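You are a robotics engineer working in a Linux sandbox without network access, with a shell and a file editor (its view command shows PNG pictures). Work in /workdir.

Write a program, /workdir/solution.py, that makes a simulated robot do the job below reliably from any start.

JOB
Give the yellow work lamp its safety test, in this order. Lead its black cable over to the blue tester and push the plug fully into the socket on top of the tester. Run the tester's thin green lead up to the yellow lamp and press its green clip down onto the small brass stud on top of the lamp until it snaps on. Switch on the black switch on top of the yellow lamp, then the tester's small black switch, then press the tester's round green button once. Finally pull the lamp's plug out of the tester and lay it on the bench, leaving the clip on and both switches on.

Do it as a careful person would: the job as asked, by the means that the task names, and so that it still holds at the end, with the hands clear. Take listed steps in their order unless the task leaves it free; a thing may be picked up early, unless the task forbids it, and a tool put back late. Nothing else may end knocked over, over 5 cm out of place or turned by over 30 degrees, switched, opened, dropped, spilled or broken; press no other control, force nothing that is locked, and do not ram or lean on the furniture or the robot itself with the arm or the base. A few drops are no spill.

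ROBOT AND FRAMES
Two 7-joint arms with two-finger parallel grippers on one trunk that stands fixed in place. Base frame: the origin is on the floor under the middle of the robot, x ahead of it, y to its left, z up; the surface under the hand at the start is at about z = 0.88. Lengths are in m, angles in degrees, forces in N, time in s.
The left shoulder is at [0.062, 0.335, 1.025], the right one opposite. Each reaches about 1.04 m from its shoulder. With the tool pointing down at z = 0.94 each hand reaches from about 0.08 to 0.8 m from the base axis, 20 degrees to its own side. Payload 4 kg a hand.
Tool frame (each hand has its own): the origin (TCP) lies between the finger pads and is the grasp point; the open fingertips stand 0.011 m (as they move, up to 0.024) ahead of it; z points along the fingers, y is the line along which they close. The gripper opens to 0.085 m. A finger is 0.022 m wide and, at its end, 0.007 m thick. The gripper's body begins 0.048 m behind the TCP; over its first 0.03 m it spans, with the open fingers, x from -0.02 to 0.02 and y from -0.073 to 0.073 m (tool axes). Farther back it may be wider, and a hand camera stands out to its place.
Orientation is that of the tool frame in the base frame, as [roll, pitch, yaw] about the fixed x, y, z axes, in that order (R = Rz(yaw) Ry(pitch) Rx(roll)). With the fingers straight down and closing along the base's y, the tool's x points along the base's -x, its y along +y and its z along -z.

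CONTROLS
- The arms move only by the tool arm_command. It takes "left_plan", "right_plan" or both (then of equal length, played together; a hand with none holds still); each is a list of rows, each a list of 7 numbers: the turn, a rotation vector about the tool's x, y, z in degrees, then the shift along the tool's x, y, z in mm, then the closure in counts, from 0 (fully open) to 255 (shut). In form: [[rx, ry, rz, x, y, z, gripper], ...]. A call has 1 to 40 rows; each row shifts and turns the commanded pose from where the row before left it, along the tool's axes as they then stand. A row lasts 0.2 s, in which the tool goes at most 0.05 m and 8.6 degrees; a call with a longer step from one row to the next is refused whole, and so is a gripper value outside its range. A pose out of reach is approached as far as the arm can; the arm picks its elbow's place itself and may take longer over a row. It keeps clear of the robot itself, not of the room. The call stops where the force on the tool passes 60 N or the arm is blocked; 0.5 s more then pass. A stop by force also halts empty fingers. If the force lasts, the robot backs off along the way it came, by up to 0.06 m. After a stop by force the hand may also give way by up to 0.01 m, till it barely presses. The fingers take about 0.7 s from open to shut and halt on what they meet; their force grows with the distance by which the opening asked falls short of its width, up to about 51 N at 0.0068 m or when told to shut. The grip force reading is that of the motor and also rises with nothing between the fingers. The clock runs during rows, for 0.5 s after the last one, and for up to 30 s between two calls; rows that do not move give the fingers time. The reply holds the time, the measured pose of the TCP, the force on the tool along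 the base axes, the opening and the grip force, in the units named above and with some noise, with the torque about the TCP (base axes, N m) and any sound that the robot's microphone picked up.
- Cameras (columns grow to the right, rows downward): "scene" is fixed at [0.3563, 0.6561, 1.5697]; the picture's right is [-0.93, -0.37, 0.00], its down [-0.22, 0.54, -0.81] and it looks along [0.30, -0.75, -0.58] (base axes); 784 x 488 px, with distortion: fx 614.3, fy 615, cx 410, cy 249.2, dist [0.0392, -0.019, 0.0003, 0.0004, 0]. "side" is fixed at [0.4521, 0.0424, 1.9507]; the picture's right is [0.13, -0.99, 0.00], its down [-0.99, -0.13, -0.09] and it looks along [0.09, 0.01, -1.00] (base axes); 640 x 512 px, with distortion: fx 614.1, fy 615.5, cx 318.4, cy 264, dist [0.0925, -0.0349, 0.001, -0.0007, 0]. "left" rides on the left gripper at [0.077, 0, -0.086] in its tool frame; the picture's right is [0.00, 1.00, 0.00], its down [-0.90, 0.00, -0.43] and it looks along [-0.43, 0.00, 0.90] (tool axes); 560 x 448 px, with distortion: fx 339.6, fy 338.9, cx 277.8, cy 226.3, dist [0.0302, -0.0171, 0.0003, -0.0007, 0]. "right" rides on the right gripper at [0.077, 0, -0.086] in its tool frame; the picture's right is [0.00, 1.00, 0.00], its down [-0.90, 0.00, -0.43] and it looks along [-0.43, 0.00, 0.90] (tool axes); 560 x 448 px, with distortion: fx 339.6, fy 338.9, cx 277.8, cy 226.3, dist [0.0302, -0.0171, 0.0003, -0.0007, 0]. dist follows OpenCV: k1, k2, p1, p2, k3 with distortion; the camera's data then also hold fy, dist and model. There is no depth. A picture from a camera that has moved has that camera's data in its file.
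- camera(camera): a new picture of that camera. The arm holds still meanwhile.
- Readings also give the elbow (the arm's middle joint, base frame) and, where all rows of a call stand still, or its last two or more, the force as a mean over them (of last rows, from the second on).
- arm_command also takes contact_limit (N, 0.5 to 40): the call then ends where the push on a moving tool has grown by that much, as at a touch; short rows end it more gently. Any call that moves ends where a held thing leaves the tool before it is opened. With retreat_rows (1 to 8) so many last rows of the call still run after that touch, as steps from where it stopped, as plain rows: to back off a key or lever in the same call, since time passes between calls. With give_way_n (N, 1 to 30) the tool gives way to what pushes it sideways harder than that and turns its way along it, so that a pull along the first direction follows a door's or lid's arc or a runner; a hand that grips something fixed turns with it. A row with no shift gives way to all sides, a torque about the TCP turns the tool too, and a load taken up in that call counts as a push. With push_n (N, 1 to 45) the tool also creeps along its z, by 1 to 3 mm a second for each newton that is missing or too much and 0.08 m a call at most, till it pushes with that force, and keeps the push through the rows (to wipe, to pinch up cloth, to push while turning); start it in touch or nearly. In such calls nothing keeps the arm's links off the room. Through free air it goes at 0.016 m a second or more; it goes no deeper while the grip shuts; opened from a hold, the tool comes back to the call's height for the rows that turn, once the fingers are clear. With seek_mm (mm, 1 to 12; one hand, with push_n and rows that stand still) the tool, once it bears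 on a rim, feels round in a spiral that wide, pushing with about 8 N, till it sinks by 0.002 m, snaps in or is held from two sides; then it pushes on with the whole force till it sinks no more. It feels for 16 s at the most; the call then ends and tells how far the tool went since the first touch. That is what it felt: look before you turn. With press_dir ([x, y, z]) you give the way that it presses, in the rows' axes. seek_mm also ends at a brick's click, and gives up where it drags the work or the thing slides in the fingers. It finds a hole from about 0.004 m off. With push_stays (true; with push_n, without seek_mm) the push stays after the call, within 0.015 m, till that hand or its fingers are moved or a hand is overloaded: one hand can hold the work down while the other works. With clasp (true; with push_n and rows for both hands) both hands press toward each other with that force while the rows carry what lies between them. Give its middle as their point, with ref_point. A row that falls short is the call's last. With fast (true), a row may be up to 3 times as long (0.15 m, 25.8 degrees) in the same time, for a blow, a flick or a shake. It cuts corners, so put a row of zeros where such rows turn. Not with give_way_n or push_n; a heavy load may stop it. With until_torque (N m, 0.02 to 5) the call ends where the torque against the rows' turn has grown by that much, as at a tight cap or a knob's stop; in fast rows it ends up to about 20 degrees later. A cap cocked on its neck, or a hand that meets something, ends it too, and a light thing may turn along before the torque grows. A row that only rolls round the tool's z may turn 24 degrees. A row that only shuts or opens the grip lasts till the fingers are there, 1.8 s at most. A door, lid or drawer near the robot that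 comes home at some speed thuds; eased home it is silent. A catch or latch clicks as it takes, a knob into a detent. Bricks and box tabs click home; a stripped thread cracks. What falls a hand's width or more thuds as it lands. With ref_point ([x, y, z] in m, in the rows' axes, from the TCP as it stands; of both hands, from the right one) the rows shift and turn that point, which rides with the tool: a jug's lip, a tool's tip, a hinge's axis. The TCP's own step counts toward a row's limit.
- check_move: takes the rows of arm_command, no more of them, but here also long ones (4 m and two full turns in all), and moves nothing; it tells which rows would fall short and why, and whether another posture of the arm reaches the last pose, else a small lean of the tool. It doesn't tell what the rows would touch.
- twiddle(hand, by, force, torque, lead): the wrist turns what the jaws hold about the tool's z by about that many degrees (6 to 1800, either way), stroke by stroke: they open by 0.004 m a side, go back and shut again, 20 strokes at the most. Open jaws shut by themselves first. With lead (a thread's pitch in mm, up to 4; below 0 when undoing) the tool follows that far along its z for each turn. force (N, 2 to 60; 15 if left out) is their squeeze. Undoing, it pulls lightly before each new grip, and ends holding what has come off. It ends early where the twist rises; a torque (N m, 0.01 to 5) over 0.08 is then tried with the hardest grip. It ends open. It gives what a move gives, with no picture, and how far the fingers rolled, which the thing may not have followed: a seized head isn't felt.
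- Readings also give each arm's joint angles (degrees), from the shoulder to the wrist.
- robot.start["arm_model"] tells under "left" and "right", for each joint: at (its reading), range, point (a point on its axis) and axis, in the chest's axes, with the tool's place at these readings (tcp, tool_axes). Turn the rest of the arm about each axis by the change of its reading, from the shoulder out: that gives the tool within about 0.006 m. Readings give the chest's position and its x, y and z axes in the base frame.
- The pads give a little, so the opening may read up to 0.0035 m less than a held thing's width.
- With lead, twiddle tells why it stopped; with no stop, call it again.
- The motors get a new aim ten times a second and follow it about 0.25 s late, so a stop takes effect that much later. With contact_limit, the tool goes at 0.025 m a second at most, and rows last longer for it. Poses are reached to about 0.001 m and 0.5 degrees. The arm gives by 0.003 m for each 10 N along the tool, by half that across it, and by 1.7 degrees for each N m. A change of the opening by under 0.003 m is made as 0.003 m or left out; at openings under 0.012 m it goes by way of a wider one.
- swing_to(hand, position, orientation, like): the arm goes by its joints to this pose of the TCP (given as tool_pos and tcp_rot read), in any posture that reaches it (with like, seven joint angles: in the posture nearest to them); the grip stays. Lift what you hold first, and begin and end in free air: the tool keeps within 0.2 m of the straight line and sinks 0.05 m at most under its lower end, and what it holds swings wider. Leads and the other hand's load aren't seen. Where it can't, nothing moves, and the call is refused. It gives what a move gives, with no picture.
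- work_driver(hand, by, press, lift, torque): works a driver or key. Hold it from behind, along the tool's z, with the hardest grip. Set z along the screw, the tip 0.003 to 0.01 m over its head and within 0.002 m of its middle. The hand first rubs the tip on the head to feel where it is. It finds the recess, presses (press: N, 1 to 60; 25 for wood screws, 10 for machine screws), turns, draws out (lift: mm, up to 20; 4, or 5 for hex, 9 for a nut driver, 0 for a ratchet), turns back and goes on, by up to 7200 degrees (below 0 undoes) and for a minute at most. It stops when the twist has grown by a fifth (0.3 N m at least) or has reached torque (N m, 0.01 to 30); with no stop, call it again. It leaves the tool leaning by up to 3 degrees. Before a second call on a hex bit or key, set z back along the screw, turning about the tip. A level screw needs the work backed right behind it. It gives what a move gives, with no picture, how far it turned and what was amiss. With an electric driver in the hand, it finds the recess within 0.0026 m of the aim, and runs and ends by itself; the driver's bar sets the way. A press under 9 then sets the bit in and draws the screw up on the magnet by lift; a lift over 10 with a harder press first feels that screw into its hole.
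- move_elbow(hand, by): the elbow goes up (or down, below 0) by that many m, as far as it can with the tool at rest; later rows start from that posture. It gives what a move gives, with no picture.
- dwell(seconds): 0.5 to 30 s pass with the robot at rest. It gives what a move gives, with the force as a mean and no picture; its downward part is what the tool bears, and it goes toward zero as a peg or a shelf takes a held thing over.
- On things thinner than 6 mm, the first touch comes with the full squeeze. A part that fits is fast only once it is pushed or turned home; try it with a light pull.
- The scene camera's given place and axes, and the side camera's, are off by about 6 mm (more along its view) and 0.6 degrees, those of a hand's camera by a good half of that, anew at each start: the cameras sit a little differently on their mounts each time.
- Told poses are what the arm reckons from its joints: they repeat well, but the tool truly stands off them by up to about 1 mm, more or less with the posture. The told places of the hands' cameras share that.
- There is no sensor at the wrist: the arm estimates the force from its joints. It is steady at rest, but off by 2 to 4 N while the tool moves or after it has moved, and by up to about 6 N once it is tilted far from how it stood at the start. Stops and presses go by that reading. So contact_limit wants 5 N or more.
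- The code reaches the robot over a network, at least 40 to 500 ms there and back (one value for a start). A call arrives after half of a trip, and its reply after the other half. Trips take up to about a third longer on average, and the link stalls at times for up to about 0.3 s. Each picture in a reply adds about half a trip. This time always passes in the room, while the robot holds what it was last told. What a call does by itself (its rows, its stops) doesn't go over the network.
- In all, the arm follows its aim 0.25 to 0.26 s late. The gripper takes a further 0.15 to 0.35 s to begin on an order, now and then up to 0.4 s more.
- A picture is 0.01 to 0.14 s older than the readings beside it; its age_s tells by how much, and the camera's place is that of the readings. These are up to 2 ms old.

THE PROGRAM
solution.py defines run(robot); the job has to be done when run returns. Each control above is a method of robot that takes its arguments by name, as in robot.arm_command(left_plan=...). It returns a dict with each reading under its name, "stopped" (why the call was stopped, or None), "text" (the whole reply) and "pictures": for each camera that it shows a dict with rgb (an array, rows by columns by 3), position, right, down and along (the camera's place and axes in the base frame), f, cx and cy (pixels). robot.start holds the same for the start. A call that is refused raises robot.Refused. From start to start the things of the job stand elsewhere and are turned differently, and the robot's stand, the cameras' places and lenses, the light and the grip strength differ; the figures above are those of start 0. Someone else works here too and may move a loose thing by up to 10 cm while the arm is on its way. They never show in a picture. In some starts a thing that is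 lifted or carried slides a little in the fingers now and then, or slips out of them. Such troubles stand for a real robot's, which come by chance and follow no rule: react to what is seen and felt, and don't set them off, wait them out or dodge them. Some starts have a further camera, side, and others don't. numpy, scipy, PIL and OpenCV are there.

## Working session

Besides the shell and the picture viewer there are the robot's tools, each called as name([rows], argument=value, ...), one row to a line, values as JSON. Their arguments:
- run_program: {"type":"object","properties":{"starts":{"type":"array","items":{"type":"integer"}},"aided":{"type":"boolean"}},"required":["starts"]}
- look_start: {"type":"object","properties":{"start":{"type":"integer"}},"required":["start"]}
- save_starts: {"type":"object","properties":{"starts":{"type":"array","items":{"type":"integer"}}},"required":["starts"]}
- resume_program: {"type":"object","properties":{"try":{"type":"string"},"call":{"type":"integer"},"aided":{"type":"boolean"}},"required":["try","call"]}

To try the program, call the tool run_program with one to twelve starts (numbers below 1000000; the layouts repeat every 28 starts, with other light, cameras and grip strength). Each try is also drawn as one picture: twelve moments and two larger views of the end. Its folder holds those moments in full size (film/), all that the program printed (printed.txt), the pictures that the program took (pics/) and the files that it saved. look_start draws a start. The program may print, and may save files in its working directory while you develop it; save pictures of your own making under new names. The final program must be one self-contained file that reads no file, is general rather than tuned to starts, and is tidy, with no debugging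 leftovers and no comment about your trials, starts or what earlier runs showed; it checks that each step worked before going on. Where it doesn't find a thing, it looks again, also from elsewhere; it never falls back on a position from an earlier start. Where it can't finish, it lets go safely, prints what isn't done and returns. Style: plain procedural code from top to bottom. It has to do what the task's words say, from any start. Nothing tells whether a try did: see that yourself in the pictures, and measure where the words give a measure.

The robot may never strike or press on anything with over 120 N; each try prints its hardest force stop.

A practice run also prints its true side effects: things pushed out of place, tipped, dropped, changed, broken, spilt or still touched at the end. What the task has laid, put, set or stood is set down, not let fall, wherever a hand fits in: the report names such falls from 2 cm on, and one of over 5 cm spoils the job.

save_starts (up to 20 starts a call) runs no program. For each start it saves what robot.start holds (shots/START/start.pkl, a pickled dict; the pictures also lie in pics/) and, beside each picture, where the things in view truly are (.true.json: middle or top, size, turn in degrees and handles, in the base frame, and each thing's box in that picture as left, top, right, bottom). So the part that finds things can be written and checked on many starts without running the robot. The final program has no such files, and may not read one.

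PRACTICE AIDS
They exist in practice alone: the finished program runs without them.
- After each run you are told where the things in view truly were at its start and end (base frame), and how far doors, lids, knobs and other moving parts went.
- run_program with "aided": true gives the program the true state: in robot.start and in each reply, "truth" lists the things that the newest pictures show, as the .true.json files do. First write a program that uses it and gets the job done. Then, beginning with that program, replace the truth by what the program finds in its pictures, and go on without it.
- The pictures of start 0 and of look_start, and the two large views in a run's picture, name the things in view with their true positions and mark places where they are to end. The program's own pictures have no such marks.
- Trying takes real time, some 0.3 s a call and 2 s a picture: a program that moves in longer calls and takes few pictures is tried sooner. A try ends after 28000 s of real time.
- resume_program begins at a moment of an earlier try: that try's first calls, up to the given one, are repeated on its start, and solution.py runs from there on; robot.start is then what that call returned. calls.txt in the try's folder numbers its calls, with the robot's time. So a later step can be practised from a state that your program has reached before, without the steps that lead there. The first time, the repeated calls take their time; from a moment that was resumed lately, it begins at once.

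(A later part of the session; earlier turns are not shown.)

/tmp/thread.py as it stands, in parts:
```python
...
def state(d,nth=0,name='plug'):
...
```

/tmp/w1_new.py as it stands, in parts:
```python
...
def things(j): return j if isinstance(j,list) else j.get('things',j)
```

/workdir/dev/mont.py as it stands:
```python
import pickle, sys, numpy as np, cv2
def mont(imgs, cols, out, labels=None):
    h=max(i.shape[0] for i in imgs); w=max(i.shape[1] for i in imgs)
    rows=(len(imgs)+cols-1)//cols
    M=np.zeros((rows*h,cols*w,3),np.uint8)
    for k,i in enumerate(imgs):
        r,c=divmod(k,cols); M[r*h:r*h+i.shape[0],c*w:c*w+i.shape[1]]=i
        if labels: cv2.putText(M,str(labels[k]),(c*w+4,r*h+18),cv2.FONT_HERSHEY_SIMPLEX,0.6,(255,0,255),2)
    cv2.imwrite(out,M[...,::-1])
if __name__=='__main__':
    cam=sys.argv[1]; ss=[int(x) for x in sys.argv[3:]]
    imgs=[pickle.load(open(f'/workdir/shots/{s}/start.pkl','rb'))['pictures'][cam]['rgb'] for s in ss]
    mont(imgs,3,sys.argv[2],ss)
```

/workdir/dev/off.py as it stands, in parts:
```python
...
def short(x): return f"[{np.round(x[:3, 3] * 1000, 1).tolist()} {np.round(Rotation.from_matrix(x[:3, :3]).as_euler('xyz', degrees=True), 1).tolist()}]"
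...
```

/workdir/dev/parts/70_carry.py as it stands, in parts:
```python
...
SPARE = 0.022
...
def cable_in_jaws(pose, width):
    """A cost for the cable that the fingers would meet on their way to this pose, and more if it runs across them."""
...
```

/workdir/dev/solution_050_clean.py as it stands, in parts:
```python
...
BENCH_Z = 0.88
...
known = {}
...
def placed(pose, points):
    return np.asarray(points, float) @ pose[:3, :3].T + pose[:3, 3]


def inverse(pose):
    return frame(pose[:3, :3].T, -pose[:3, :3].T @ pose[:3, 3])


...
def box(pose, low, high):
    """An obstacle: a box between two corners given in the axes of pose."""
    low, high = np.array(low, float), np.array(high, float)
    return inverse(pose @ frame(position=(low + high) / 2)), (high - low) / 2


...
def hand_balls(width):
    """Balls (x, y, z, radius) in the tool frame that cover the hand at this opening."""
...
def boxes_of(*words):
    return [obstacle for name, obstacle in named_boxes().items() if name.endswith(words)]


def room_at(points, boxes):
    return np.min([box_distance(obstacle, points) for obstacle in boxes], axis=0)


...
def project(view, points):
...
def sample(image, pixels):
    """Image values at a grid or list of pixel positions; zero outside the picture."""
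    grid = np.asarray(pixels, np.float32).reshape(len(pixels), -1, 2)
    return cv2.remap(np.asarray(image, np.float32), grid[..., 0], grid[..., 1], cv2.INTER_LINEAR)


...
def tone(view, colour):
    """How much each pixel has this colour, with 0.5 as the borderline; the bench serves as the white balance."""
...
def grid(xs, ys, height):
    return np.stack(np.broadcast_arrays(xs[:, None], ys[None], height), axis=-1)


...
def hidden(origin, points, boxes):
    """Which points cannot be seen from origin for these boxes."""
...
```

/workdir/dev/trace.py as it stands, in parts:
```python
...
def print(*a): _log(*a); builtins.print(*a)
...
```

```bash
cd /workdir; cat dev/parts/00_head.py dev/parts/40_motion.py dev/parts/30_room.py
```

```text
"""Safety test of the yellow work lamp, for a robot with two arms.

All lengths are in metres, angles in degrees and forces in newtons. Poses are 4 x 4 matrices in the base frame.
"""
import itertools
import math

import cv2
import numpy as np
from scipy.optimize import least_squares
from scipy.spatial.distance import cdist
from scipy.spatial.transform import Rotation

HANDS = ("left", "right")
UP = np.array([0.0, 0.0, 1.0])
BENCH_Z = 0.88
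OPEN = 0.085
WRIST_TO_TCP = 0.3095
CAMERA_PLACE = np.array([0.077, 0.0, -0.086])
CAMERA_SIGHT = np.array([-0.34, 0.0, 0.94])

# The tester's frame lies on the bench under its socket; the tester is bolted to the bench.
BENCH_TOP = ((-0.25, -0.45, -0.1), (0.335, 0.7, 0.4))
FIXTURES = {
    "tester": ((-0.082, -0.062, 0.0), (0.082, 0.202, 0.061)),
    "plate": ((-0.1, -0.08, 0.0), (0.1, 0.222, 0.008)),
    "socket": ((-0.043, -0.043, 0.0), (0.043, 0.043, 0.097)),
    "tester switch": ((-0.05, 0.15, 0.0), (-0.01, 0.17, 0.082)),
    "button": ((-0.043, 0.092, 0.0), (-0.017, 0.118, 0.07)),
    "wall": ((0.335, -2.0, 0.0), (0.6, 1.0, 1.0)),
    "shelf": ((0.104, -2.0, 0.537), (0.6, 0.72, 0.8)),
    "free outlet": ((0.295, 0.247, 0.112), (0.4, 0.343, 0.208)),
    "tester's outlet": ((0.265, -0.025, 0.09), (0.4, 0.075, 0.208)),
    "lamp's outlet": ((0.265, 0.515, 0.09), (0.4, 0.615, 0.208)),
    "heat gun": ((-0.125, -0.48, 0.0), (0.2, -0.345, 0.37)),
    "heat gun's lead": ((0.15, -0.42, 0.0), (0.4, -0.165, 0.26)),
}

# A lamp's frame lies on the bench under its middle; x points to the stud, y to its back.
LAMP_PARTS = {
    "head": ((-0.061, -0.026, 0.0), (0.061, 0.026, 0.17)),
    "yoke": ((-0.08, -0.016, 0.0), (0.08, 0.016, 0.135)),
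    "foot": ((-0.07, -0.052, 0.0), (0.07, 0.052, 0.014)),
    "switch": ((-0.008, -0.016, 0.17), (0.008, 0.016, 0.193)),
}

# What each switch sits on.
CASES = {"lamp": "lamp head", "tester": "tester"}

# The plug's frame lies in the middle of its body; the pins point along -z and the cable leaves along -y.
PLUG_HALF = np.array([0.0177, 0.0197, 0.0134])
PIN_TIPS = np.array([[-0.0095, 0, -0.031], [0.0095, 0, -0.031]])

# Places in the frames of the tester and of the lamp.
SOCKET = np.array([0.0, 0.0, 0.097])
PLUG_HOME = np.array([0.0, 0.0, 0.109])
BUTTON = np.array([-0.03, 0.105, 0.068])
DISPLAY = np.array([0.04, 0.125, 0.062])
TESTER_PIVOT = np.array([-0.03, 0.16, 0.061])
LEAD_START = np.array([-0.05, 0.21, 0.03])
LAMP_PIVOT = np.array([0.0, 0.0, 0.171])
STUD = np.array([0.04, 0.0, 0.172])
CLIP_HOME = np.array([0.04, 0.0, 0.191])

# Poses of the left hand for a look over the whole bench (position, heading, tilt); the right hand mirrors them.
SURVEY = (((0.45, 0.23, 1.19), 80, 15), ((0.45, 0.2, 1.21), 0, 10),
          ((0.5, 0.19, 1.25), -30, 35), ((0.45, 0.25, 1.27), -10, 52))

known = {}


# ---------------------------------------------------------------- moving the arms

def other_hand(hand):
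    return HANDS[hand == "left"]


def shoulder(hand):
    return np.array(known["model"][hand]["point"][1]) + known["chest"]


def joints(hand):
    return np.array(known["reading"][f"{hand}_joint angles"], float)


def measured(hand):
    reading = known["reading"]
    rotation = Rotation.from_euler("xyz", reading[f"{hand}_tcp_rot"], degrees=True).as_matrix()
    return frame(rotation, reading[f"{hand}_tool_pos"])


def aim(hand):
    """The pose that the hand was last told to take."""
    return known["aim"][hand]


def force(hand):
    return np.array(known["reading"][f"{hand}_wrist_force"], float)


def opening(hand):
    return known["reading"][f"{hand}_width"]


def call(control, **arguments):
    """Uses one of the robot's controls and keeps the readings and the sounds of its reply."""
    reply = getattr(known["robot"], control)(**arguments)
    known["sounds"] += [line for line in reply["text"].splitlines() if line.startswith("heard")]
    if control != "camera":
        known["reading"] = reply
    return reply


def listen():
    known["listening from"] = len(known["sounds"])


def heard(sound):
    """Whether there was such a sound since listening began."""
    return any(sound in line for line in known["sounds"][known["listening from"]:])


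def plan_of(hand, rows):
    return {f"{hand}_plan": [[float(value) for value in row] + [known["closure"][hand]] for row in rows]}


def cut_short():
    """Whether the last move was stopped, or fell short because a pose was out of reach."""
    return bool(known["reading"]["stopped"]) or "out of reach" in known["reading"]["text"]


def send(hand, rows, **options):
    """Plays rows on one hand; tells whether they ran to their end."""
    for first in range(0, len(rows), 40):
        call("arm_command", **plan_of(hand, rows[first:first + 40]), **options)
        if cut_short() or "push_n" in options:
            known["aim"][hand] = measured(hand)
            return not cut_short()
    return True


def rows_along(start, poses, pace):
    rows = []
    for goal in poses:
        shift = goal[:3, 3] - start[:3, 3]
        spin = Rotation.from_matrix(start[:3, :3].T @ goal[:3, :3]).as_rotvec(degrees=True)
        count = int(max(np.linalg.norm(shift) / pace, np.linalg.norm(spin) / min(8.0, 300 * pace))) + 1
        for pose in between(start, goal, np.arange(count) / count):
            rows.append(np.r_[spin / count, 1000 * pose[:3, :3].T @ shift / count])
        start = goal
    return rows


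def move(hand, *poses, pace=0.035, **options):
    """Straight moves through these poses, at pace metres a row; tells whether nothing stopped them."""
    rows = rows_along(aim(hand), poses, pace)
    known["aim"][hand] = poses[-1]
    return send(hand, rows + [np.zeros(6)], **options)


def move_both(goals):
    """Straight moves of both hands at once, well above the bench."""
    rows = {hand: rows_along(aim(hand), [goals[hand]], 0.04) for hand in HANDS}
    count = max(map(len, rows.values())) + 1
    plans = [plan_of(hand, rows[hand] + [np.zeros(6)] * (count - len(rows[hand]))) for hand in HANDS]
    call("arm_command", **plans[0], **plans[1])
    known["aim"] = {hand: measured(hand) if cut_short() else goals[hand] for hand in HANDS}


def off_aim(hand, slack=0.0018):
    return distance_between(aim(hand), measured(hand)) > slack or turn_between(aim(hand), measured(hand)) > 1.5


def forget_strain(hand):
    """In free air: lets the arm catch up with its aim, or else makes the aim agree with the arm."""
    if off_aim(hand):
        send(hand, [np.zeros(6)] * 3)
    if off_aim(hand):
        known["aim"][hand] = measured(hand)


def settle_at(hand, goal, pace=0.015):
    """Moves to a pose in free air and takes out what the arm misses it by; tells whether it is there."""
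    move(hand, goal, pace=pace)
    for _ in range(2):
        if distance_between(goal, measured(hand)) < 0.0009 and turn_between(goal, measured(hand)) < 0.9:
            break
        move(hand, between(aim(hand), aim(hand) @ inverse(measured(hand)) @ goal, [0.75])[0])
    return distance_between(goal, measured(hand)) < 0.004 and turn_between(goal, measured(hand)) < 5


def want_fingers(hand, width):
    """Sets the opening that the next rows ask for."""
    known["closure"][hand] = int(np.clip(round(255 * (1 - width / OPEN)), 0, 255))


def set_fingers(hand, width):
    want_fingers(hand, width)
    send(hand, [np.zeros(6)])


def press(hand, push, rows=7, **options):
    """Pushes straight down with this force."""
    down = -aim(hand)[2, :3]
    send(hand, [np.zeros(6)] * rows, push_n=push, press_dir=down.tolist(), **options)


def press_till_snap(hand, pushes):
    """Presses harder and harder till something snaps in, then eases off; tells whether it did."""
    for push in pushes:
        if not heard("snap"):
            press(hand, push)
    if not heard("snap") and force(hand)[2] > 38:
        send(hand, [np.r_[0, 0, 0, -aim(hand)[2, :3]]] * 5 + [np.zeros(6)] * 2)
    press(hand, 2, rows=5)
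    return heard("snap")


def raise_elbow(hand):
    ideal = arm_chain(hand, elbow_up(hand, aim(hand)[None]))[1][0, 3]
    elbow = np.array(known["reading"][f"{hand}_elbow"])
    if np.linalg.norm(ideal - elbow) > 0.06 and ideal[2] - elbow[2] > 0.005:
        try:
            call("move_elbow", hand=hand, by=float(ideal[2] - elbow[2]))
        except known["robot"].Refused:
            return


def travel(hand, goal, load=None, leave_out=(), pace=0.04, extra_cost=None):
    """Takes the hand to a pose by a way that is clear of everything known; tells whether it got there."""
    forget_strain(hand)
    width = max(opening(hand), OPEN * (1 - known["closure"][hand] / 255))
    for count, spread in ((40, 0.7), (200, 1.3), (400, 1.8)):
        routes = detours(hand, goal, count, spread)
        cost = trace(hand, routes, width, load, leave_out)
        if extra_cost:
            cost = cost + [extra_cost(route) for route in routes]
        if np.isfinite(cost.min()):
            if not move(hand, *routes[np.argmin(cost)], pace=pace):
                return False
            raise_elbow(hand)
            forget_strain(hand)
            if 0.001 < distance_between(goal, aim(hand)) < 0.03:
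                move(hand, goal, pace=0.01)
            return distance_between(goal, measured(hand)) < 0.008
    return False


def mirrored(hand, position, heading, tilt):
    """A pose of the left hand, or its mirror image for the right one."""
    side = 1 if hand == "left" else -1
    return tool_pose(np.array(position) * [1, side, 1], side * heading, tilt)


def rest_pose(hand):
    return mirrored(hand, (0.42, 0.36, 1.27), 0, 35)


def swing(hand, goal, angles):
    """Takes the hand to a pose by its joints, in the posture nearest to these angles, if the arm can."""
    orientation = Rotation.from_matrix(goal[:3, :3]).as_euler("xyz", degrees=True).tolist()
    try:
        call("swing_to", hand=hand, position=goal[:3, 3].tolist(), orientation=orientation, like=angles.tolist())
    except known["robot"].Refused:
        return
    known["aim"][hand] = measured(hand) if cut_short() else goal


def swing_to_rest(hand):
    """Swings a hand that is well above the bench to its rest, in the posture with the elbow up."""
    swing(hand, rest_pose(hand), elbow_up(hand, rest_pose(hand)[None])[0])
    forget_strain(hand)


def swing_elbow_in(hand):
    """Swings the elbow inward with the tool at rest; that shares an upward pull out among the shoulder's joints."""
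    goal, angles = aim(hand), joints(hand)[None]
    upright = elbow_up(hand, goal[None])[0]
    for _ in range(6):
        for _ in range(4):
            free = np.linalg.svd(jacobian(*arm_chain(hand, angles))[0])[2][-1]
            angles = step_joints(hand, angles + 6 * np.sign(free[0]) * free, goal[None], 2)
        if joints(hand)[0] - upright[0] > 41 or clearance(hand, angles, opening(hand))[0] < 0.005:
            break
        swing(hand, goal, angles[0])
    forget_strain(hand)


def park(hand):
    """Takes an empty hand back to its rest."""
    goal = rest_pose(hand)
    if (distance_between(aim(hand), goal) > 0.01 or turn_between(aim(hand), goal) > 3) and not travel(hand, goal):
        return False
    if np.abs(joints(hand) - elbow_up(hand, goal[None])[0]).max() > 20:
        swing_to_rest(hand)
    return True


# ---------------------------------------------------------------- what the arms must keep off

def named_boxes():
    """Boxes round the furniture and round the things found so far, with some room to spare."""
    boxes = {"bench": box(frame(), (0.24, -2, 0.7), (1.2, 0.7, BENCH_Z)),
             "trunk": box(frame(), (-0.2, -0.42, 0.7), (0.17, 0.42, 0.9))}
    if "tester" in known:
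        for name, (low, high) in FIXTURES.items():
            boxes[name] = box(known["tester"], low, high)
    for name in ("lamp", "other lamp"):
        if name in known:
            spare = 0.0 if name == "lamp" else 0.012
            for part, (low, high) in LAMP_PARTS.items():
                boxes[f"{name} {part}"] = box(known[name], np.array(low) - spare, np.array(high) + spare)
    if "clip" in known:
        boxes["clip"] = box(known["clip"], (-0.01, -0.01, -0.017), (0.01, 0.01, 0.017))
    if "plug" in known:
        boxes["plug"] = box(known["plug"], -PLUG_HALF - 0.002, PLUG_HALF + 0.002)
    return boxes


def obstacles(leave_out=()):
    return [obstacle for name, obstacle in named_boxes().items() if name not in leave_out]


def boxes_of(*words):
    return [obstacle for name, obstacle in named_boxes().items() if name.endswith(words)]


def room_at(points, boxes):
    return np.min([box_distance(obstacle, points) for obstacle in boxes], axis=0)


def clearance(hand, angles, width, load=None, leave_out=()):
    """Least room between the arm and anything else for a stack of postures; negative past a joint's limit.

    A joint that is at its limit now may stay there, but go no farther.
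    """
    tool, points, _ = arm_chain(hand, angles)
    centres, radii = arm_balls(tool, points, width, load)
    room = (room_at(centres, obstacles(leave_out)) - radii).min(axis=1)
    if "other arm" not in leave_out:
        other = other_hand(hand)
        other_tool, other_points, _ = arm_chain(other, joints(other)[None])
        other_centres, other_radii = arm_balls(other_tool, other_points, OPEN)
        big = other_radii > 0.012
        gaps = cdist(centres.reshape(-1, 3), other_centres[0, big]) - other_radii[big]
        room = np.minimum(room, (gaps.min(axis=1).reshape(len(angles), -1) - radii).min(axis=1) - 0.025)
    limits = np.array(known["model"][hand]["range"]) + [3, -3]
    limits[3, 0] = 16.0
    low, high = np.minimum(limits[:, 0], joints(hand) - 0.3), np.maximum(limits[:, 1], joints(hand) + 0.3)
    outside = ((angles < low) | (angles > high)).any(axis=1)
    return np.where(outside, -1.0, room)


def awkwardness(hand, poses, width, load=None, leave_out=()):
    """A cost for each of these tool poses with the elbow up; infinite where it is blocked or out of reach."""
    cost = np.full(len(poses), np.inf)
    wrist = poses[:, :3, 3] - WRIST_TO_TCP * poses[:, :3, 2]
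    near = np.flatnonzero((np.linalg.norm(wrist - shoulder(hand), axis=1) < 0.725) & (poses[:, 2, 2] < 0.3))
    if len(near):
        angles = elbow_up(hand, poses[near])
        room = clearance(hand, angles, width, load, leave_out)
        fine = np.abs(pose_error(arm_chain(hand, angles)[0], poses[near])).max(axis=1) < 0.001
        fine &= (np.abs(angles[:, 5]) > 12) & (room > 0.001)
        strains = [1 - room / 0.025, 1.5 - angles[:, 3] / 35, angles[:, 3] / 15 - 7.3, np.abs(angles[:, 4]) / 50 - 0.7,
                   np.minimum(1.8 - angles[:, 5] / 22, 1.9), np.abs(angles[:, 6]) / 50 - 2]
        cost[near[fine]] = (np.maximum(strains, 0) ** 2).sum(axis=0)[fine]
    return cost


def effort(hand, poses):
    """A cost for the leverage that an upright push or pull at these tool poses has on shoulder and wrist."""
    reach = np.linalg.norm(poses[:, :2, 3] - shoulder(hand)[:2], axis=1)
    return (reach / 0.6) ** 4 + 4 * (1 - poses[:, 2, 2] ** 2) ** 2


def trace(hand, routes, width, load=None, leave_out=()):
    """Plays routes (lists of poses from the present one on) on the model; gives a cost each, infinite if blocked."""
    routes = np.asarray(routes)
    angles = np.tile(joints(hand), (len(routes), 1))
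    first = arm_chain(hand, angles[:1])[0][0]
    least = min(0.001, clearance(hand, angles[:1], width, load, leave_out)[0] - 0.001)
    cost, alive, behind = np.zeros(len(routes)), np.arange(len(routes)), np.tile(first, (len(routes), 1, 1))
    for leg in range(routes.shape[1]):
        error = pose_error(behind, routes[:, leg])
        length = np.linalg.norm(error[:, :3], axis=1) + 0.15 * np.linalg.norm(error[:, 3:], axis=1)
        steps = int(length[alive].max() / 0.02) + 1
        for goal in between(behind, routes[:, leg], np.arange(1, steps + 1) / steps):
            moved = step_joints(hand, angles[alive], goal[alive], 3)
            room = clearance(hand, moved, width, load, leave_out)
            tool, points, _ = arm_chain(hand, moved)
            fine = np.abs(pose_error(tool, goal[alive])).max(axis=1) < 0.002
            swing = np.abs(moved - angles[alive]).max(axis=1)
            cramped = np.clip(1 - room / 0.04, 0, 1) ** 2 + np.clip(1 - moved[:, 3] / 30, 0, 1)
            cramped += np.clip(1 - np.abs(moved[:, 5]) / 25, 0, 1) + (elbow_aside(points) / 0.25) ** 2
            cost[alive] += length[alive] / steps * (1 + 6 * cramped) + 0.002 * swing
            angles[alive] = moved
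            alive = alive[fine & (room > least) & (swing < 25)]
            if not len(alive):
                return np.full(len(routes), np.inf)
        behind = routes[:, leg]
    return np.where(np.isin(np.arange(len(routes)), alive), cost, np.inf)


def detours(hand, goal, count, spread):
    """Routes to goal over two poses on the way, scattered round the straight way and round the joints' way."""
    start, random = aim(hand), known["random"]
    shares = np.array([[1 / 3], [2 / 3]])
    by_joints = arm_chain(hand, joints(hand) * (1 - shares) + elbow_up(hand, goal[None]) * shares)[0]
    ways = [np.array(between(start, goal, shares[:, 0])), by_joints]
    routes = [[*way, goal] for way in ways]
    for index in range(count):
        size = spread * random.uniform(0.15, 1)
        common = random.normal(0, 0.08, 3) + [-0.03, 0, 0.08]
        vias = []
        for via, end in zip(ways[index % 2], (start, goal)):
            near_end = via[:3, 3] + random.uniform(0, 1) * (end[:3, 3] - via[:3, 3])
            spin = Rotation.from_rotvec(size * random.normal(0, 0.25, 3)).as_matrix()
            vias.append(frame(spin @ via[:3, :3], near_end + size * (common + random.normal(0, 0.04, 3))))
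        routes.append([*vias, goal])
    return np.array(routes)
```

```bash
cd /workdir; cat /tmp/thread.py; echo ------; cat dev/off.py; echo ------; cat dev/rv.py; echo ------; sed -n '/^def cable_near/,/^def survey/p' dev/parts/60_find.py | head -150
```

```text
"""First plug grip of each traced run: rebuilds the cable map and shows it with the chosen grip."""
import sys,re,warnings; warnings.simplefilter('ignore')
exec(open('/workdir/dev/off.py').read())
def P(s):
    a,b=eval(s.replace('] [','],[')); return frame(Rotation.from_euler('xyz',b,degrees=True).as_matrix(),np.array(a)/1000)
def state(d,nth=0,name='plug'):
    V=use_run(d); T=open(d+'/trace.txt').read().split('\n')
    i=[k for k,l in enumerate(T) if re.search(rf'close_on (left|right) {name}',l)][nth]
    m=re.search(r'close_on (\w+) \w+ (\[\[.*?\]\]) ([\d.]+)',T[i]); hand,grip,width=m[1],P(m[2]),float(m[3])
    j=[k for k in range(i) if re.search(rf'map_cable \w+ {name}',T[k])][-1]
    ids=[int(x) for x in re.findall(r'v(\d+)',T[j])]
    if '..' in T[j]: ids=[int(x) for x in re.findall(r'#(\d+) pic',' '.join(T[:j]))][-int(re.search(r'\.\.(\d+)',T[j])[1]):]
    bf=[l for l in T[:j] if 'best_find' in l][-1]; pose=P(re.search(r'-> \((\[\[.*?\]\])',bf)[1])
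    lamps=[l for l in T[:j] if 'stud_evidence' in l][-2:]
    known['lamp']=P(re.search(r'(\[\[.*?\]\]) ->',max(lamps,key=lambda l:float(l.split('->')[1].split()[0])))[1])
    known[name]=pose; views=[getv(V,d,k) for k in ids]
    known['winding']=float(([re.search(r'WINDING (\S+)',l)[1] for l in T[:i] if 'WINDING' in l] or [0])[-1])
    known['clip']=frame(position=placed(known['tester'],(-0.08,0.315,0.017))); known['clip is on']=False
    known['cable']=cable_near(views,pose[:3,3])
    pre=getv(V,d,int(re.search(r'#(\d+) pic',T[i+1])[1]))
    return hand,grip,width,views,pre
def getv(V,d,k):
    v=V[k] if isinstance(V,dict) else next(x for x in V if x['id']==k)
    if 'rgb' not in v: v['rgb']=rgb(v)
    return v
------
import sys,os,pickle; sys.path.insert(0,'/workdir/dev')
import numpy as np
from rv import load_run, rgb
src=''.join(open('/workdir/dev/parts/'+f).read() for f in sorted(os.listdir('/workdir/dev/parts')) if f.endswith('.py')); exec(src)
def use_run(d):
    V,K=load_run(d); known.clear(); known.update(K)
    known['reading']={}
    for h in HANDS:
        known['aim'][h]=rest_pose(h); known['reading'][f'{h}_joint angles']=elbow_up(h,rest_pose(h)[None])[0]
    known['tried']=[]; known['laid down']=[]
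    return V
def short(x): return f"[{np.round(x[:3, 3] * 1000, 1).tolist()} {np.round(Rotation.from_matrix(x[:3, :3]).as_euler('xyz', degrees=True), 1).tolist()}]"
def why(hand,pose,width,leave=()):
    q=elbow_up(hand,pose[None]); tool,p,_=arm_chain(hand,q); c,r=arm_balls(tool,p,width)
    best=min(((box_distance(b,c)[0]-r).min(),n,int((box_distance(b,c)[0]-r).argmin())) for n,b in named_boxes().items() if n not in leave)
    return f"wrist {np.linalg.norm(pose[:3,3]-WRIST_TO_TCP*pose[:3,2]-shoulder(hand)):.3f} q {np.round(q[0]).astype(int).tolist()} room {best[0]:.3f} {best[1]} ball {best[2]}"
def overlay(vs,name,poses,out,size=70,z=4):
    rows=[]
    for v in vs:
        c=np.clip(project(v,poses[0][:3,3]).astype(int),0,np.array(v['rgb'].shape[1::-1])-1); ims=[]
        for im in (v['rgb'],np.repeat((np.clip(tone(v,SHAPES[name][0]),0,1)*255).astype(np.uint8)[...,None],3,2)):
            im=cv2.copyMakeBorder(im,size,size,size,size,0)[c[1]:c[1]+2*size,c[0]:c[0]+2*size]; im=cv2.resize(im,None,fx=z,fy=z,interpolation=cv2.INTER_CUBIC)
            for p,col in zip(poses,((255,0,0),(0,255,0),(0,128,255))):
                pts,_=outline(v,SHAPES[name][1],p,3.0)
                for q in project(v,placed(p,pts)): cv2.circle(im,tuple(((q-c+size+0.5)*z).astype(int)),2,col,-1)
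            ims.append(im)
        rows.append(np.vstack(ims))
    cv2.imwrite(out,np.hstack(rows)[...,::-1])
------
"""python3 dev/rv.py RUN out.png id id ...   (ids = #numbers of the trace)"""
import sys,glob,cv2,os,pickle
sys.path.insert(0,'/workdir/dev')
from mont import mont
def rundir(r):
    return r if os.path.isdir(str(r)) else glob.glob(f'/workdir/runs/{int(r):03d}_*')[0]
def load_run(r):
    d=rundir(r); D=pickle.load(open(f'{d}/views.pkl','rb'))
    fs=[f for f in sorted(glob.glob(f'{d}/pics/*.png')) if not os.path.basename(f).startswith('000')]
    fs=fs[len(fs)-len(D['views']):]
    V={}
    for v,f in zip(D['views'],fs):
        assert v['camera'] in f,(v['id'],f)
        v['file']=f; V[v['id']]=v
    return V,D['known']
def rgb(v):
    if 'rgb' not in v: v['rgb']=cv2.imread(v['file'])[...,::-1].copy()
    return v
if __name__=='__main__':
    V,_=load_run(sys.argv[1]); ids=[int(a) for a in sys.argv[3:]] or list(V)
    cols=2 if len(ids)<=4 else 3 if len(ids)<=9 else 4
    mont([rgb(V[i])['rgb'] for i in ids],cols,sys.argv[2],[f"{i} {V[i]['camera']}" for i in ids])
------
def cable_near(views, middle):
    """Points round a place that are black in all of these views, and not for a known thing: a cable."""
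    steps = np.arange(-0.06, 0.061, 0.003)
    heights = np.arange(max(BENCH_Z + 0.003, middle[2] - 0.03), middle[2] + 0.07, 0.003)
    points = np.array([grid(middle[0] + steps, middle[1] + steps, height) for height in heights])
    dark = boxes_of("plate", "foot", "yoke", "switch", "plug")
    if "plug" in known:
        dark.append(box(known["plug"], (-0.008, -0.055, -0.008), (0.008, 0.0, 0.009)))
    black = len(views) > 1
    for view in views:
        pixels = project(view, points.reshape(len(heights), -1, 3))
        black = black & (sample(cv2.dilate(tone(view, "black"), np.ones((3, 3))), pixels) > 0.5)
    points = points.reshape(len(heights), -1, 3)[black]
    for view in views:
        origin = view["pose"][:3, 3]
        points = points[~hidden(origin, origin + 3 * (points - origin), view["screens"] + dark)]
    return points


def places_for(name, views, count):
    """Where these views suggest the plug or the clip: on the bench, on the tester, in the socket or on the lamp."""
    size, heights = (0.036, (0.018, 0.031, 0.08, 0.109)) if name == "plug" else (0.022, (0.016, 0.076, 0.19))
    solids = boxes_of("head", "foot", "yoke", "plate", "tester", "socket", "button", "outlet", "gun", "wall")
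    places = likely_places(views, SHAPES[name][0], BENCH_Z + np.array(heights), (size, size), count, solids)
    return [place[:3, 3] for place in places if np.linalg.norm(place[:3, 3] - placed(known["tester"], BUTTON)) > 0.03]


def socket_goals():
    """The plug's two poses in the socket, each with a cost; its cable had better leave toward the wall."""
    return [(known["tester"] @ frame(turn(UP, yaw), PLUG_HOME), cost) for yaw, cost in ((90, 0), (-90, 4))]


def above_home(pose):
    return pose[2, 3] - placed(known["tester"], PLUG_HOME)[2]


def seated(pose):
    """The plug's pose when it is home, the same way round as this one."""
    return min((goal for goal, _ in socket_goals()), key=lambda goal: turn_between(goal, pose))


def on_bench(plug):
    return plug[2, 3] < BENCH_Z + 0.037


def plug_in_socket():
    """Whether the plug, as last seen, stands with its pins in the socket."""
    plug = known.get("plug")
    return plug is not None and distance_between(plug, seated(plug)) < 0.017 and turn_between(plug, seated(plug)) < 25


def socket_is_filled(views):
    """Whether it is black where the top of a seated plug would be; that holds also with the cable lying across."""
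    top = placed(known["tester"], PLUG_HOME + PLUG_HALF * UP)
    patches = [patch(view, tone(view, "black"), top, 0.011) for view in views]
    shares = [np.mean(black > 0.3) for black, _, away in patches if away is not None]
    return len(shares) > 0 and min(shares) > 0.8


def two_more_views(hand, place, views):
    """Adds close views of a place: the very first from above, and each other one from well aside of those so far."""
    def apart(ways):
        sights = [view["pose"][:3, 3] - place for view in views]
        return sum((np.maximum(42 - angle_between(ways, sight), 0) / 12) ** 2 for sight in sights)

    for _ in range(2):
        view = look_at(hand, place, 0.2, apart if views else from_above)
        if view is None:
            break
        views = views + [view]
    return views


def follow(views, colour, start, steps):
    """Points a centimetre apart on a cable of this colour, from the two of start on: the best of many smooth courses.

    Where a view shows a broad patch of that colour, or nothing, the cable may or may not run.
    """
    shades, disc = [np.clip(tone(view, colour), 0, 1) for view in views], np.ones((17, 17))
    strands = [cv2.GaussianBlur(shade - 0.55 * cv2.morphologyEx(shade, cv2.MORPH_OPEN, disc), (0, 0), 1.5)
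               for shade in shades]
    bends = np.array(list(itertools.product((-0.35, 0, 0.35), repeat=3)))
    courses, scores = np.array([start]), np.zeros(1)
    for _ in range(steps):
        ways = unit(courses[:, -1] - courses[:, -2])[:, None]
        onward = unit(ways + bends + known["random"].normal(0, 0.08, (len(ways), len(bends), 3)))
        ahead, seen = courses[:, -1, None] + 0.01 * onward, []
        for view, strand in zip(views, strands):
            pixels = project(view, ahead)
            clear = in_picture(view, pixels) & ~hidden(view["pose"][:3, 3], ahead, view["screens"])
            seen.append(np.where(clear, sample(strand, pixels), 0.4))
        height = ahead[..., 2] - BENCH_Z
        unlikely = (angle_between(ways, onward) / 42) ** 2 + 0.5 * onward[..., 2] ** 2 + 6 * height + 2 * (height < 0)
        totals = (scores[:, None] + np.mean(seen, axis=0) + np.min(seen, axis=0) - unlikely).ravel()
        ahead, order = ahead.reshape(-1, 3), np.argsort(-totals)
        best = order[np.sort(np.unique(np.round(ahead[order] / 0.002), axis=0, return_index=True)[1])[:300]]
        courses, scores = np.concatenate([courses[best // len(bends)], ahead[best, None]], axis=1), totals[best]
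    return courses[0]


def measure_winding(views):
    """Notes how far the black cable winds round the plug on its way to the lamp, anticlockwise from above."""
    plug = known["plug"]
    course = follow(views, "black", placed(plug, [(0, -0.024, 0.001), (0, -0.034, 0.001)]), 24)
    bearings = bearing(np.vstack([course, known["lamp"][:3, 3]]) - plug[:3, 3])
    known["winding"] = wrapped(np.diff(bearings)).sum()


def map_cable(hand, name, views):
    """Notes where the cables run near a thing; beside the clip, a third view tells that more exactly."""
    middle = known[name][:3, 3]
    if name == "clip":
        known["lead"] = follow(views, "green", placed(known[name], [(0, -0.01, -0.0103), (0, -0.02, -0.0103)]), 5)
    else:
        measure_winding(views)
    known["cable"] = cable_near(views, middle)
    if name == "clip" and len(views) == 2 and np.sum(np.linalg.norm(known["cable"] - middle, axis=1) < 0.04) > 10:
        across = unit(np.cross(*(view["pose"][:3, 3] - middle for view in views)))
        third = look_at(hand, middle, 0.22, lambda ways: (np.maximum(0.55 - np.abs(ways @ across), 0) / 0.12) ** 2,
                        unseen=(name,))
        if third:
            known["cable"] = cable_near(views + [third], middle)


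def best_find(name, views, place, radius):
    """The best pose that these views give the plug or the clip near a place, clear of other things, and its score."""
    best, best_score = frame(position=place), 0.0
    for near in places_for(name, views, 3) if views else []:
        if math.dist(near[:2], place[:2]) < radius and best_score < 0.68:
            pose, score = pose_in(views, name, near)
            if score > best_score and room_at(pose[:3, 3], obstacles()) > 0.005:
                best, best_score = pose, score
    return best, best_score


def look_closely(name, place, least_score, allowance=0.0, widely=True):
    """Places the plug or the clip from close views of a place; tells whether it is there.

    Its fit needs that score, less the allowance if it lies right at the place. What shows only near the rim of the
    pictures is followed up with new ones, and so is a doubtful fit.
    """
    hand = nearer_hand(place)
    want_fingers(hand, OPEN)
    if distance_between(aim(other_hand(hand)), frame(position=place)) < 0.35:
        park(other_hand(hand))
    views = two_more_views(hand, place, [])
    in_socket = name == "plug" and socket_is_filled(views)
    pose, score = best_find(name, views, place, 0.16 if widely else 0.06)
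    away = math.dist(pose[:3, 3], place)
    needed = 0.62 if in_socket else least_score - allowance * np.clip((0.1 - away) / 0.06, 0, 1)
```

```bash
cd /workdir; cat dev/parts/20_arm.py; grep -n "^def " dev/parts/60_find.py
```

```text
# ---------------------------------------------------------------- model of the arms

def arm_chain(hand, angles):
    """Tool poses, joint points and joint axes for a stack of joint angles."""
    model = known["model"][hand]
    count = len(angles)
    rotation, origin = np.tile(np.eye(3), (count, 1, 1)), np.tile(known["chest"], (count, 1))
    points, axes = np.empty((count, 7, 3)), np.empty((count, 7, 3))
    for joint in range(7):
        point, axis = np.array(model["point"][joint]), unit(model["axis"][joint])
        points[:, joint], axes[:, joint] = rotation @ point + origin, rotation @ axis
        angle = np.radians(angles[:, joint] - model["at"][joint])[:, None, None]
        skew = np.cross(np.eye(3), axis)
        rotation = rotation @ (np.eye(3) + np.sin(angle) * skew + (1 - np.cos(angle)) * (skew @ skew))
        origin = points[:, joint] - rotation @ point
    tool = np.tile(np.eye(4), (count, 1, 1))
    tool[:, :3, :3] = rotation @ unit(model["tool_axes"]).T
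    tool[:, :3, 3] = rotation @ model["tcp"] + origin
    return tool, points, axes


def jacobian(tool, points, axes):
    return np.concatenate([np.cross(axes, tool[:, None, :3, 3] - points), axes], axis=2).transpose(0, 2, 1)


def pose_error(tool, goal):
    spin = goal[:, :3, :3] @ tool[:, :3, :3].transpose(0, 2, 1)
    return np.hstack([goal[:, :3, 3] - tool[:, :3, 3], Rotation.from_matrix(spin).as_rotvec()])


def step_joints(hand, angles, goal, rounds):
    """Joint angles nearer to the goal poses by the least joint motion, as the arm chooses them."""
    for _ in range(rounds):
        tool, points, axes = arm_chain(hand, angles)
        slope = jacobian(tool, points, axes)
        pull = np.linalg.solve(slope @ slope.transpose(0, 2, 1) + 1e-4 * np.eye(6), pose_error(tool, goal)[..., None])
        change = np.degrees(slope.transpose(0, 2, 1) @ pull)[..., 0]
        angles = angles + change / np.maximum(1, np.abs(change).max(axis=1, keepdims=True) / 25)
    return angles


def elbow_up(hand, goal):
    """Joint angles for a stack of tool poses, with the elbow above the line from shoulder to wrist."""
    _, points, _ = arm_chain(hand, np.zeros((1, 7)))
    upper, fore = np.linalg.norm(points[0, 3] - points[0, 1]), np.linalg.norm(points[0, 5] - points[0, 3])
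    line = goal[:, :3, 3] - WRIST_TO_TCP * goal[:, :3, 2] - points[0, 1]
    span = np.clip(np.linalg.norm(line, axis=1), 0.2, upper + fore - 0.004)
    angles = np.zeros((len(goal), 7))
    angles[:, 0] = -bearing(line) if hand == "left" else bearing(line)
    angles[:, 1] = angle_between(line, UP) - np.degrees(np.arccos((upper**2 + span**2 - fore**2) / (2 * upper * span)))
    angles[:, 3] = 180 - np.degrees(np.arccos((upper**2 + fore**2 - span**2) / (2 * upper * fore)))
    angles[:, 5] = 45.0
    for _ in range(12):
        tool, points, axes = arm_chain(hand, angles)
        wrist = axes[:, 4:].transpose(0, 2, 1)
        normal = wrist.transpose(0, 2, 1) @ wrist + 0.02 * np.eye(3)
        change = np.degrees(np.linalg.solve(normal, wrist.transpose(0, 2, 1) @ pose_error(tool, goal)[:, 3:, None]))
        angles[:, 4:] += np.clip(change[..., 0], -35, 35)
    return step_joints(hand, angles, goal, 5)


def elbow_aside(points):
    """How far the elbow stands off the upright plane through shoulder and wrist."""
    return np.abs(np.sum((points[:, 3] - points[:, 1]) * unit(np.cross(points[:, 5] - points[:, 1], UP)), axis=1))


def tip_reach(width):
    """How far the fingertips stand ahead of the TCP at this opening."""
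    return 0.024 - 0.013 * (width / OPEN) ** 2.3


def hand_balls(width):
    """Balls (x, y, z, radius) in the tool frame that cover the hand at this opening."""
    tip, half = tip_reach(width), width / 2
    finger = [(x, half + 0.004, tip - back, 0.004) for x in (-0.007, 0.007) for back in (0.004, 0.016, 0.03)]
    finger += [(0, half + 0.013, tip - 0.036, 0.014), (0, 0.5 * half + 0.028, tip - 0.058, 0.02),
               (0, 0.25 * half + 0.042, -0.07, 0.021), (0.06, 0.027, -0.172, 0.034), (-0.048, 0.01, -0.1, 0.021)]
    body = [(0, 0, -0.075, 0.032), (0, 0, -0.11, 0.042), (0.083, 0, -0.098, 0.025), (-0.048, 0, -0.125, 0.027)]
    body += [(0, 0, z, 0.048) for z in (-0.15, -0.19, -0.23, -0.27)]
    return np.array(finger + [(x, -y, z, radius) for x, y, z, radius in finger] + body)


def arm_balls(tool, points, width, load=None):
    """Centres and radii of balls that cover hand, load and arm, for stacks of postures."""
    balls = hand_balls(width) if load is None else np.vstack([hand_balls(width), load])
    centres = [balls[:, :3] @ tool[:, :3, :3].transpose(0, 2, 1) + tool[:, None, :3, 3]]
    radii = [balls[:, 3]]
    upper_arm, forearm = (0.055, 0.05, 0.05, 0.05, 0.055, 0.07), (0.06, 0.047, 0.045, 0.05, 0.06)
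    for first, last, sizes in ((1, 3, upper_arm), (3, 5, forearm)):
        share = np.linspace(0, 1, len(sizes) + 1)[1:, None]
        centres.append(points[:, None, first] * (1 - share) + points[:, None, last] * share)
        radii.append(sizes)
    return np.concatenate(centres, axis=1), np.concatenate(radii)
18:def survey(shift=0.0):
38:def patch(view, image, middle, radius):
47:def between_holes(views, near):
59:def find_tester():
76:def stud_evidence(views, lamp):
88:def place_lamp(pose, views):
98:def find_lamp(views):
109:def look_at(hand, target, distance, wish, load=None, leave_out=(), unseen=()):
133:def from_above(directions):
137:def nearer_hand(target):
141:def check_lamp(hand, load=None, leave_out=()):
158:def resting_poses(name, position):
168:def contrast(views, shape, pose):
181:def pin_evidence(views, pose):
195:def pins_side(views, pose):
204:def scored_fits(views, name, guesses, reaches):
216:def pose_in(views, name, position):
233:def cable_near(views, middle):
252:def places_for(name, views, count):
260:def socket_goals():
265:def above_home(pose):
269:def seated(pose):
274:def on_bench(plug):
278:def plug_in_socket():
284:def socket_is_filled(views):
292:def two_more_views(hand, place, views):
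306:def follow(views, colour, start, steps):
333:def measure_winding(views):
341:def map_cable(hand, name, views):
357:def best_find(name, views, place, radius):
368:def look_closely(name, place, least_score, allowance=0.0, widely=True):
402:def find_loose(name):
418:def lever_is_over(view, pivot, presumed=False):
```

```bash
cd /workdir; sed -i 's/    if .rgb. not in v: v\[.rgb.\]=rgb(v)/    rgb(v)/' /tmp/thread.py; cat > /tmp/th1.py <<'E'
exec(open('/tmp/thread.py').read())
from mont import mont
ims=[];labs=[]
for d in sys.argv[1:]:
    d='runs/'+d
    hand,grip,width,views,pre=state(d)
    pose=known['plug']@grip
    c=known['cable']; x,y,z=placed(inverse(pose),c).T
    print(d,hand,width,short(pose),len(c),'cost',round(cable_in_jaws(pose,width+SPARE),2))
    for v in views[:2]+[pre]:
        im=(v['rgb']*(255 if v['rgb'].max()<=1.5 else 1)).astype(np.uint8).copy()
        for q in project(v,c): cv2.circle(im,tuple(q.astype(int)),1,(255,0,0),-1)
        for q in project(v,placed(pose,hand_balls(width+SPARE)[:,:3][[0,1,2,3,4,5,6,11,12,13,14,15,16,17]])): cv2.circle(im,tuple(q.astype(int)),3,(0,255,0),-1)
        ims.append(im);labs.append(d[5:])
mont(ims,3,'/tmp/a.png',labs)
E
python3 /tmp/th1.py 057_start440 037_start188 036_start160
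```

```text
runs/057_start440 right 0.01 [[701.3, 160.8, 913.4] [134.7, 14.7, 111.2]] 405 cost 0.0
runs/037_start188 left 0.04 [[757.3, 192.9, 925.9] [179.0, 32.4, -147.5]] 1171 cost 2.63
runs/036_start160 right 0.01 [[701.9, 158.9, 914.3] [133.4, 14.9, 110.4]] 352 cost 0.0
```

View /tmp/a.png

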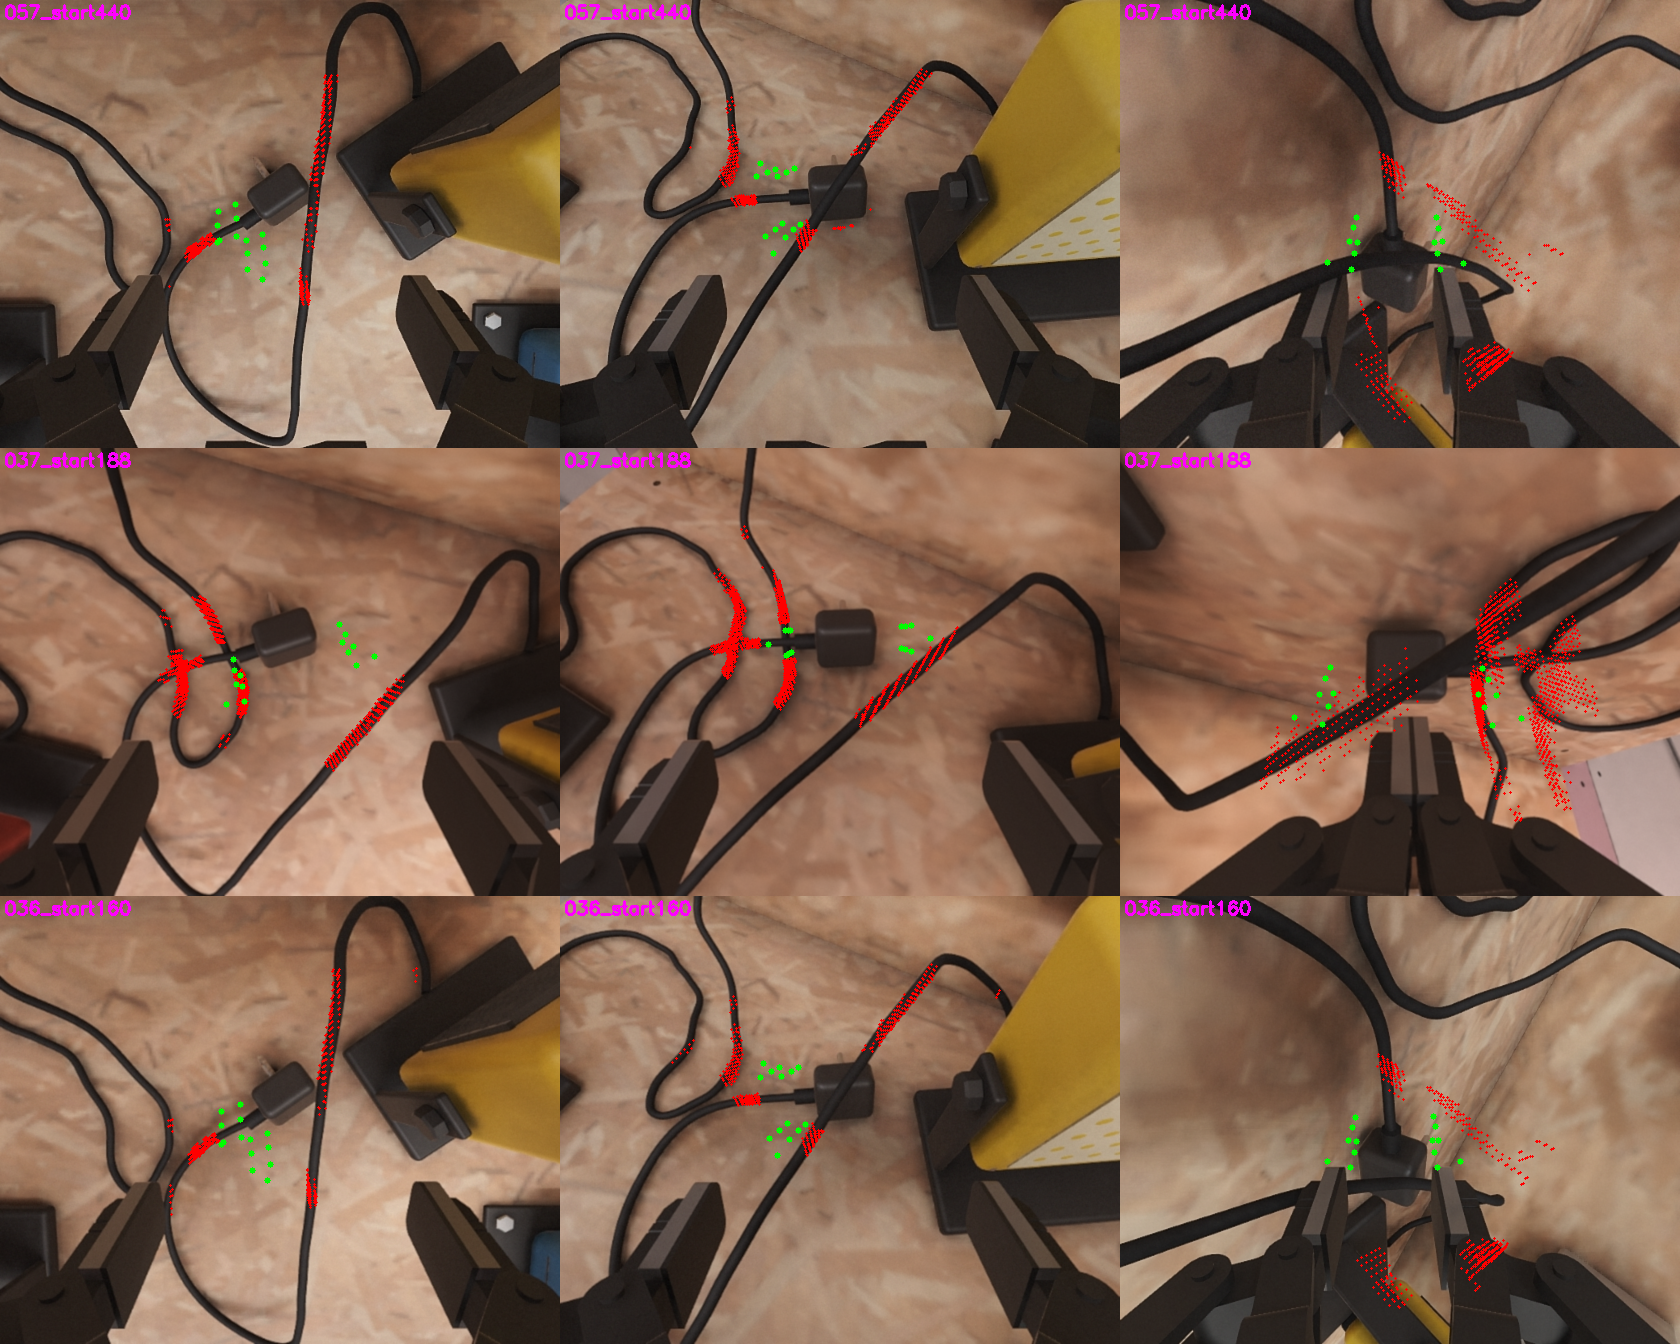

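```bash
cd /workdir; cp -r dev/parts dev/parts_057; cat dev/ed.py; cat > /tmp/e1.py <<'E'
import sys; sys.path.insert(0,'/workdir/dev')
from ed import *
s=open('/workdir/dev/parts/60_find.py').read()
i=s.index('def cable_near'); j=s.index('def places_for')
new='''def black_in(views, points):
    """For rows of points, whether each is black in all of these views."""
    shades = [cv2.dilate(tone(view, "black"), np.ones((3, 3))) for view in views]
    return np.all([sample(shade, project(view, points)) > 0.5 for view, shade in zip(views, shades)], axis=0)


def bridged(views, points, solids):
    """The points of a cable, and those of its straight stretches between them that pass in front of dark things."""
    ends = points[::len(points) // 80 + 1]
    first, last = np.nonzero(np.triu(np.abs(cdist(ends, ends) - 0.055) < 0.03))
    if not len(first):
        return points
    lines = ends[first, None] + np.linspace(-0.25, 1.25, 40)[:, None] * (ends[last] - ends[first])[:, None]
    lines = lines[black_in(views, lines).all(axis=1) & (room_at(lines, solids) > 0.002).all(axis=1)]
    more = np.unique(np.round(lines[:, 6:-6].reshape(-1, 3) / 0.003), axis=0) * 0.003
    return np.vstack([points, more[cdist(more, points).min(axis=1) > 0.004]])


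def cable_near(views, middle):
    """Points round a place that are black in all of these views, and not for a known thing: a cable."""
    steps = np.arange(-0.06, 0.061, 0.003)
    heights = np.arange(max(BENCH_Z + 0.003, middle[2] - 0.03), middle[2] + 0.07, 0.003)
    points = np.array([grid(middle[0] + steps, middle[1] + steps, height).reshape(-1, 3) for height in heights])
    dark = boxes_of("plate", "foot", "yoke", "switch", "plug")
    if "plug" in known:
        dark.append(box(known["plug"], (-0.008, -0.055, -0.008), (0.008, 0.0, 0.009)))
    points = points[black_in(views, points) & (len(views) > 1)]
    for view in views:
        origin = view["pose"][:3, 3]
        points = points[~hidden(origin, origin + 3 * (points - origin), view["screens"] + dark)]
    return bridged(views, points, dark)


'''
open('/workdir/dev/parts/60_find.py','w').write(s[:i]+new+s[j:])
E
python3 /tmp/e1.py; python3 /tmp/th1.py 057_start440 037_start188 036_start160
```

```text
import re,sys
def sub(f,a,b,n=1):
    p=f'/workdir/dev/parts/{f}.py' if '/' not in f else f; s=open(p).read()
    assert s.count(a)>=1,(f,a[:60]); assert n==0 or s.count(a)==n,(f,a[:60],s.count(a))
    open(p,'w').write(s.replace(a,b))
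def func(f,name,new):
    p=f'/workdir/dev/parts/{f}.py'; s=open(p).read()
    m=re.search(rf'^def {name}\(.*?(?=^\S|\Z)',s[:],re.S|re.M) 
    start=m.start(); m2=re.compile(r'^\S',re.M).search(s,s.index('\n',start)+1)
    end=m2.start() if m2 else len(s)
    tail='\n\n' if m2 else ''
    open(p,'w').write(s[:start]+(new.strip('\n')+'\n'+tail if new.strip() else '')+s[end:])
runs/057_start440 right 0.01 [[701.3, 160.8, 913.4] [134.7, 14.7, 111.2]] 543 cost 0.0
runs/037_start188 left 0.04 [[757.3, 192.9, 925.9] [179.0, 32.4, -147.5]] 1245 cost 3.58
runs/036_start160 right 0.01 [[701.9, 158.9, 914.3] [133.4, 14.9, 110.4]] 518 cost 0.0
```

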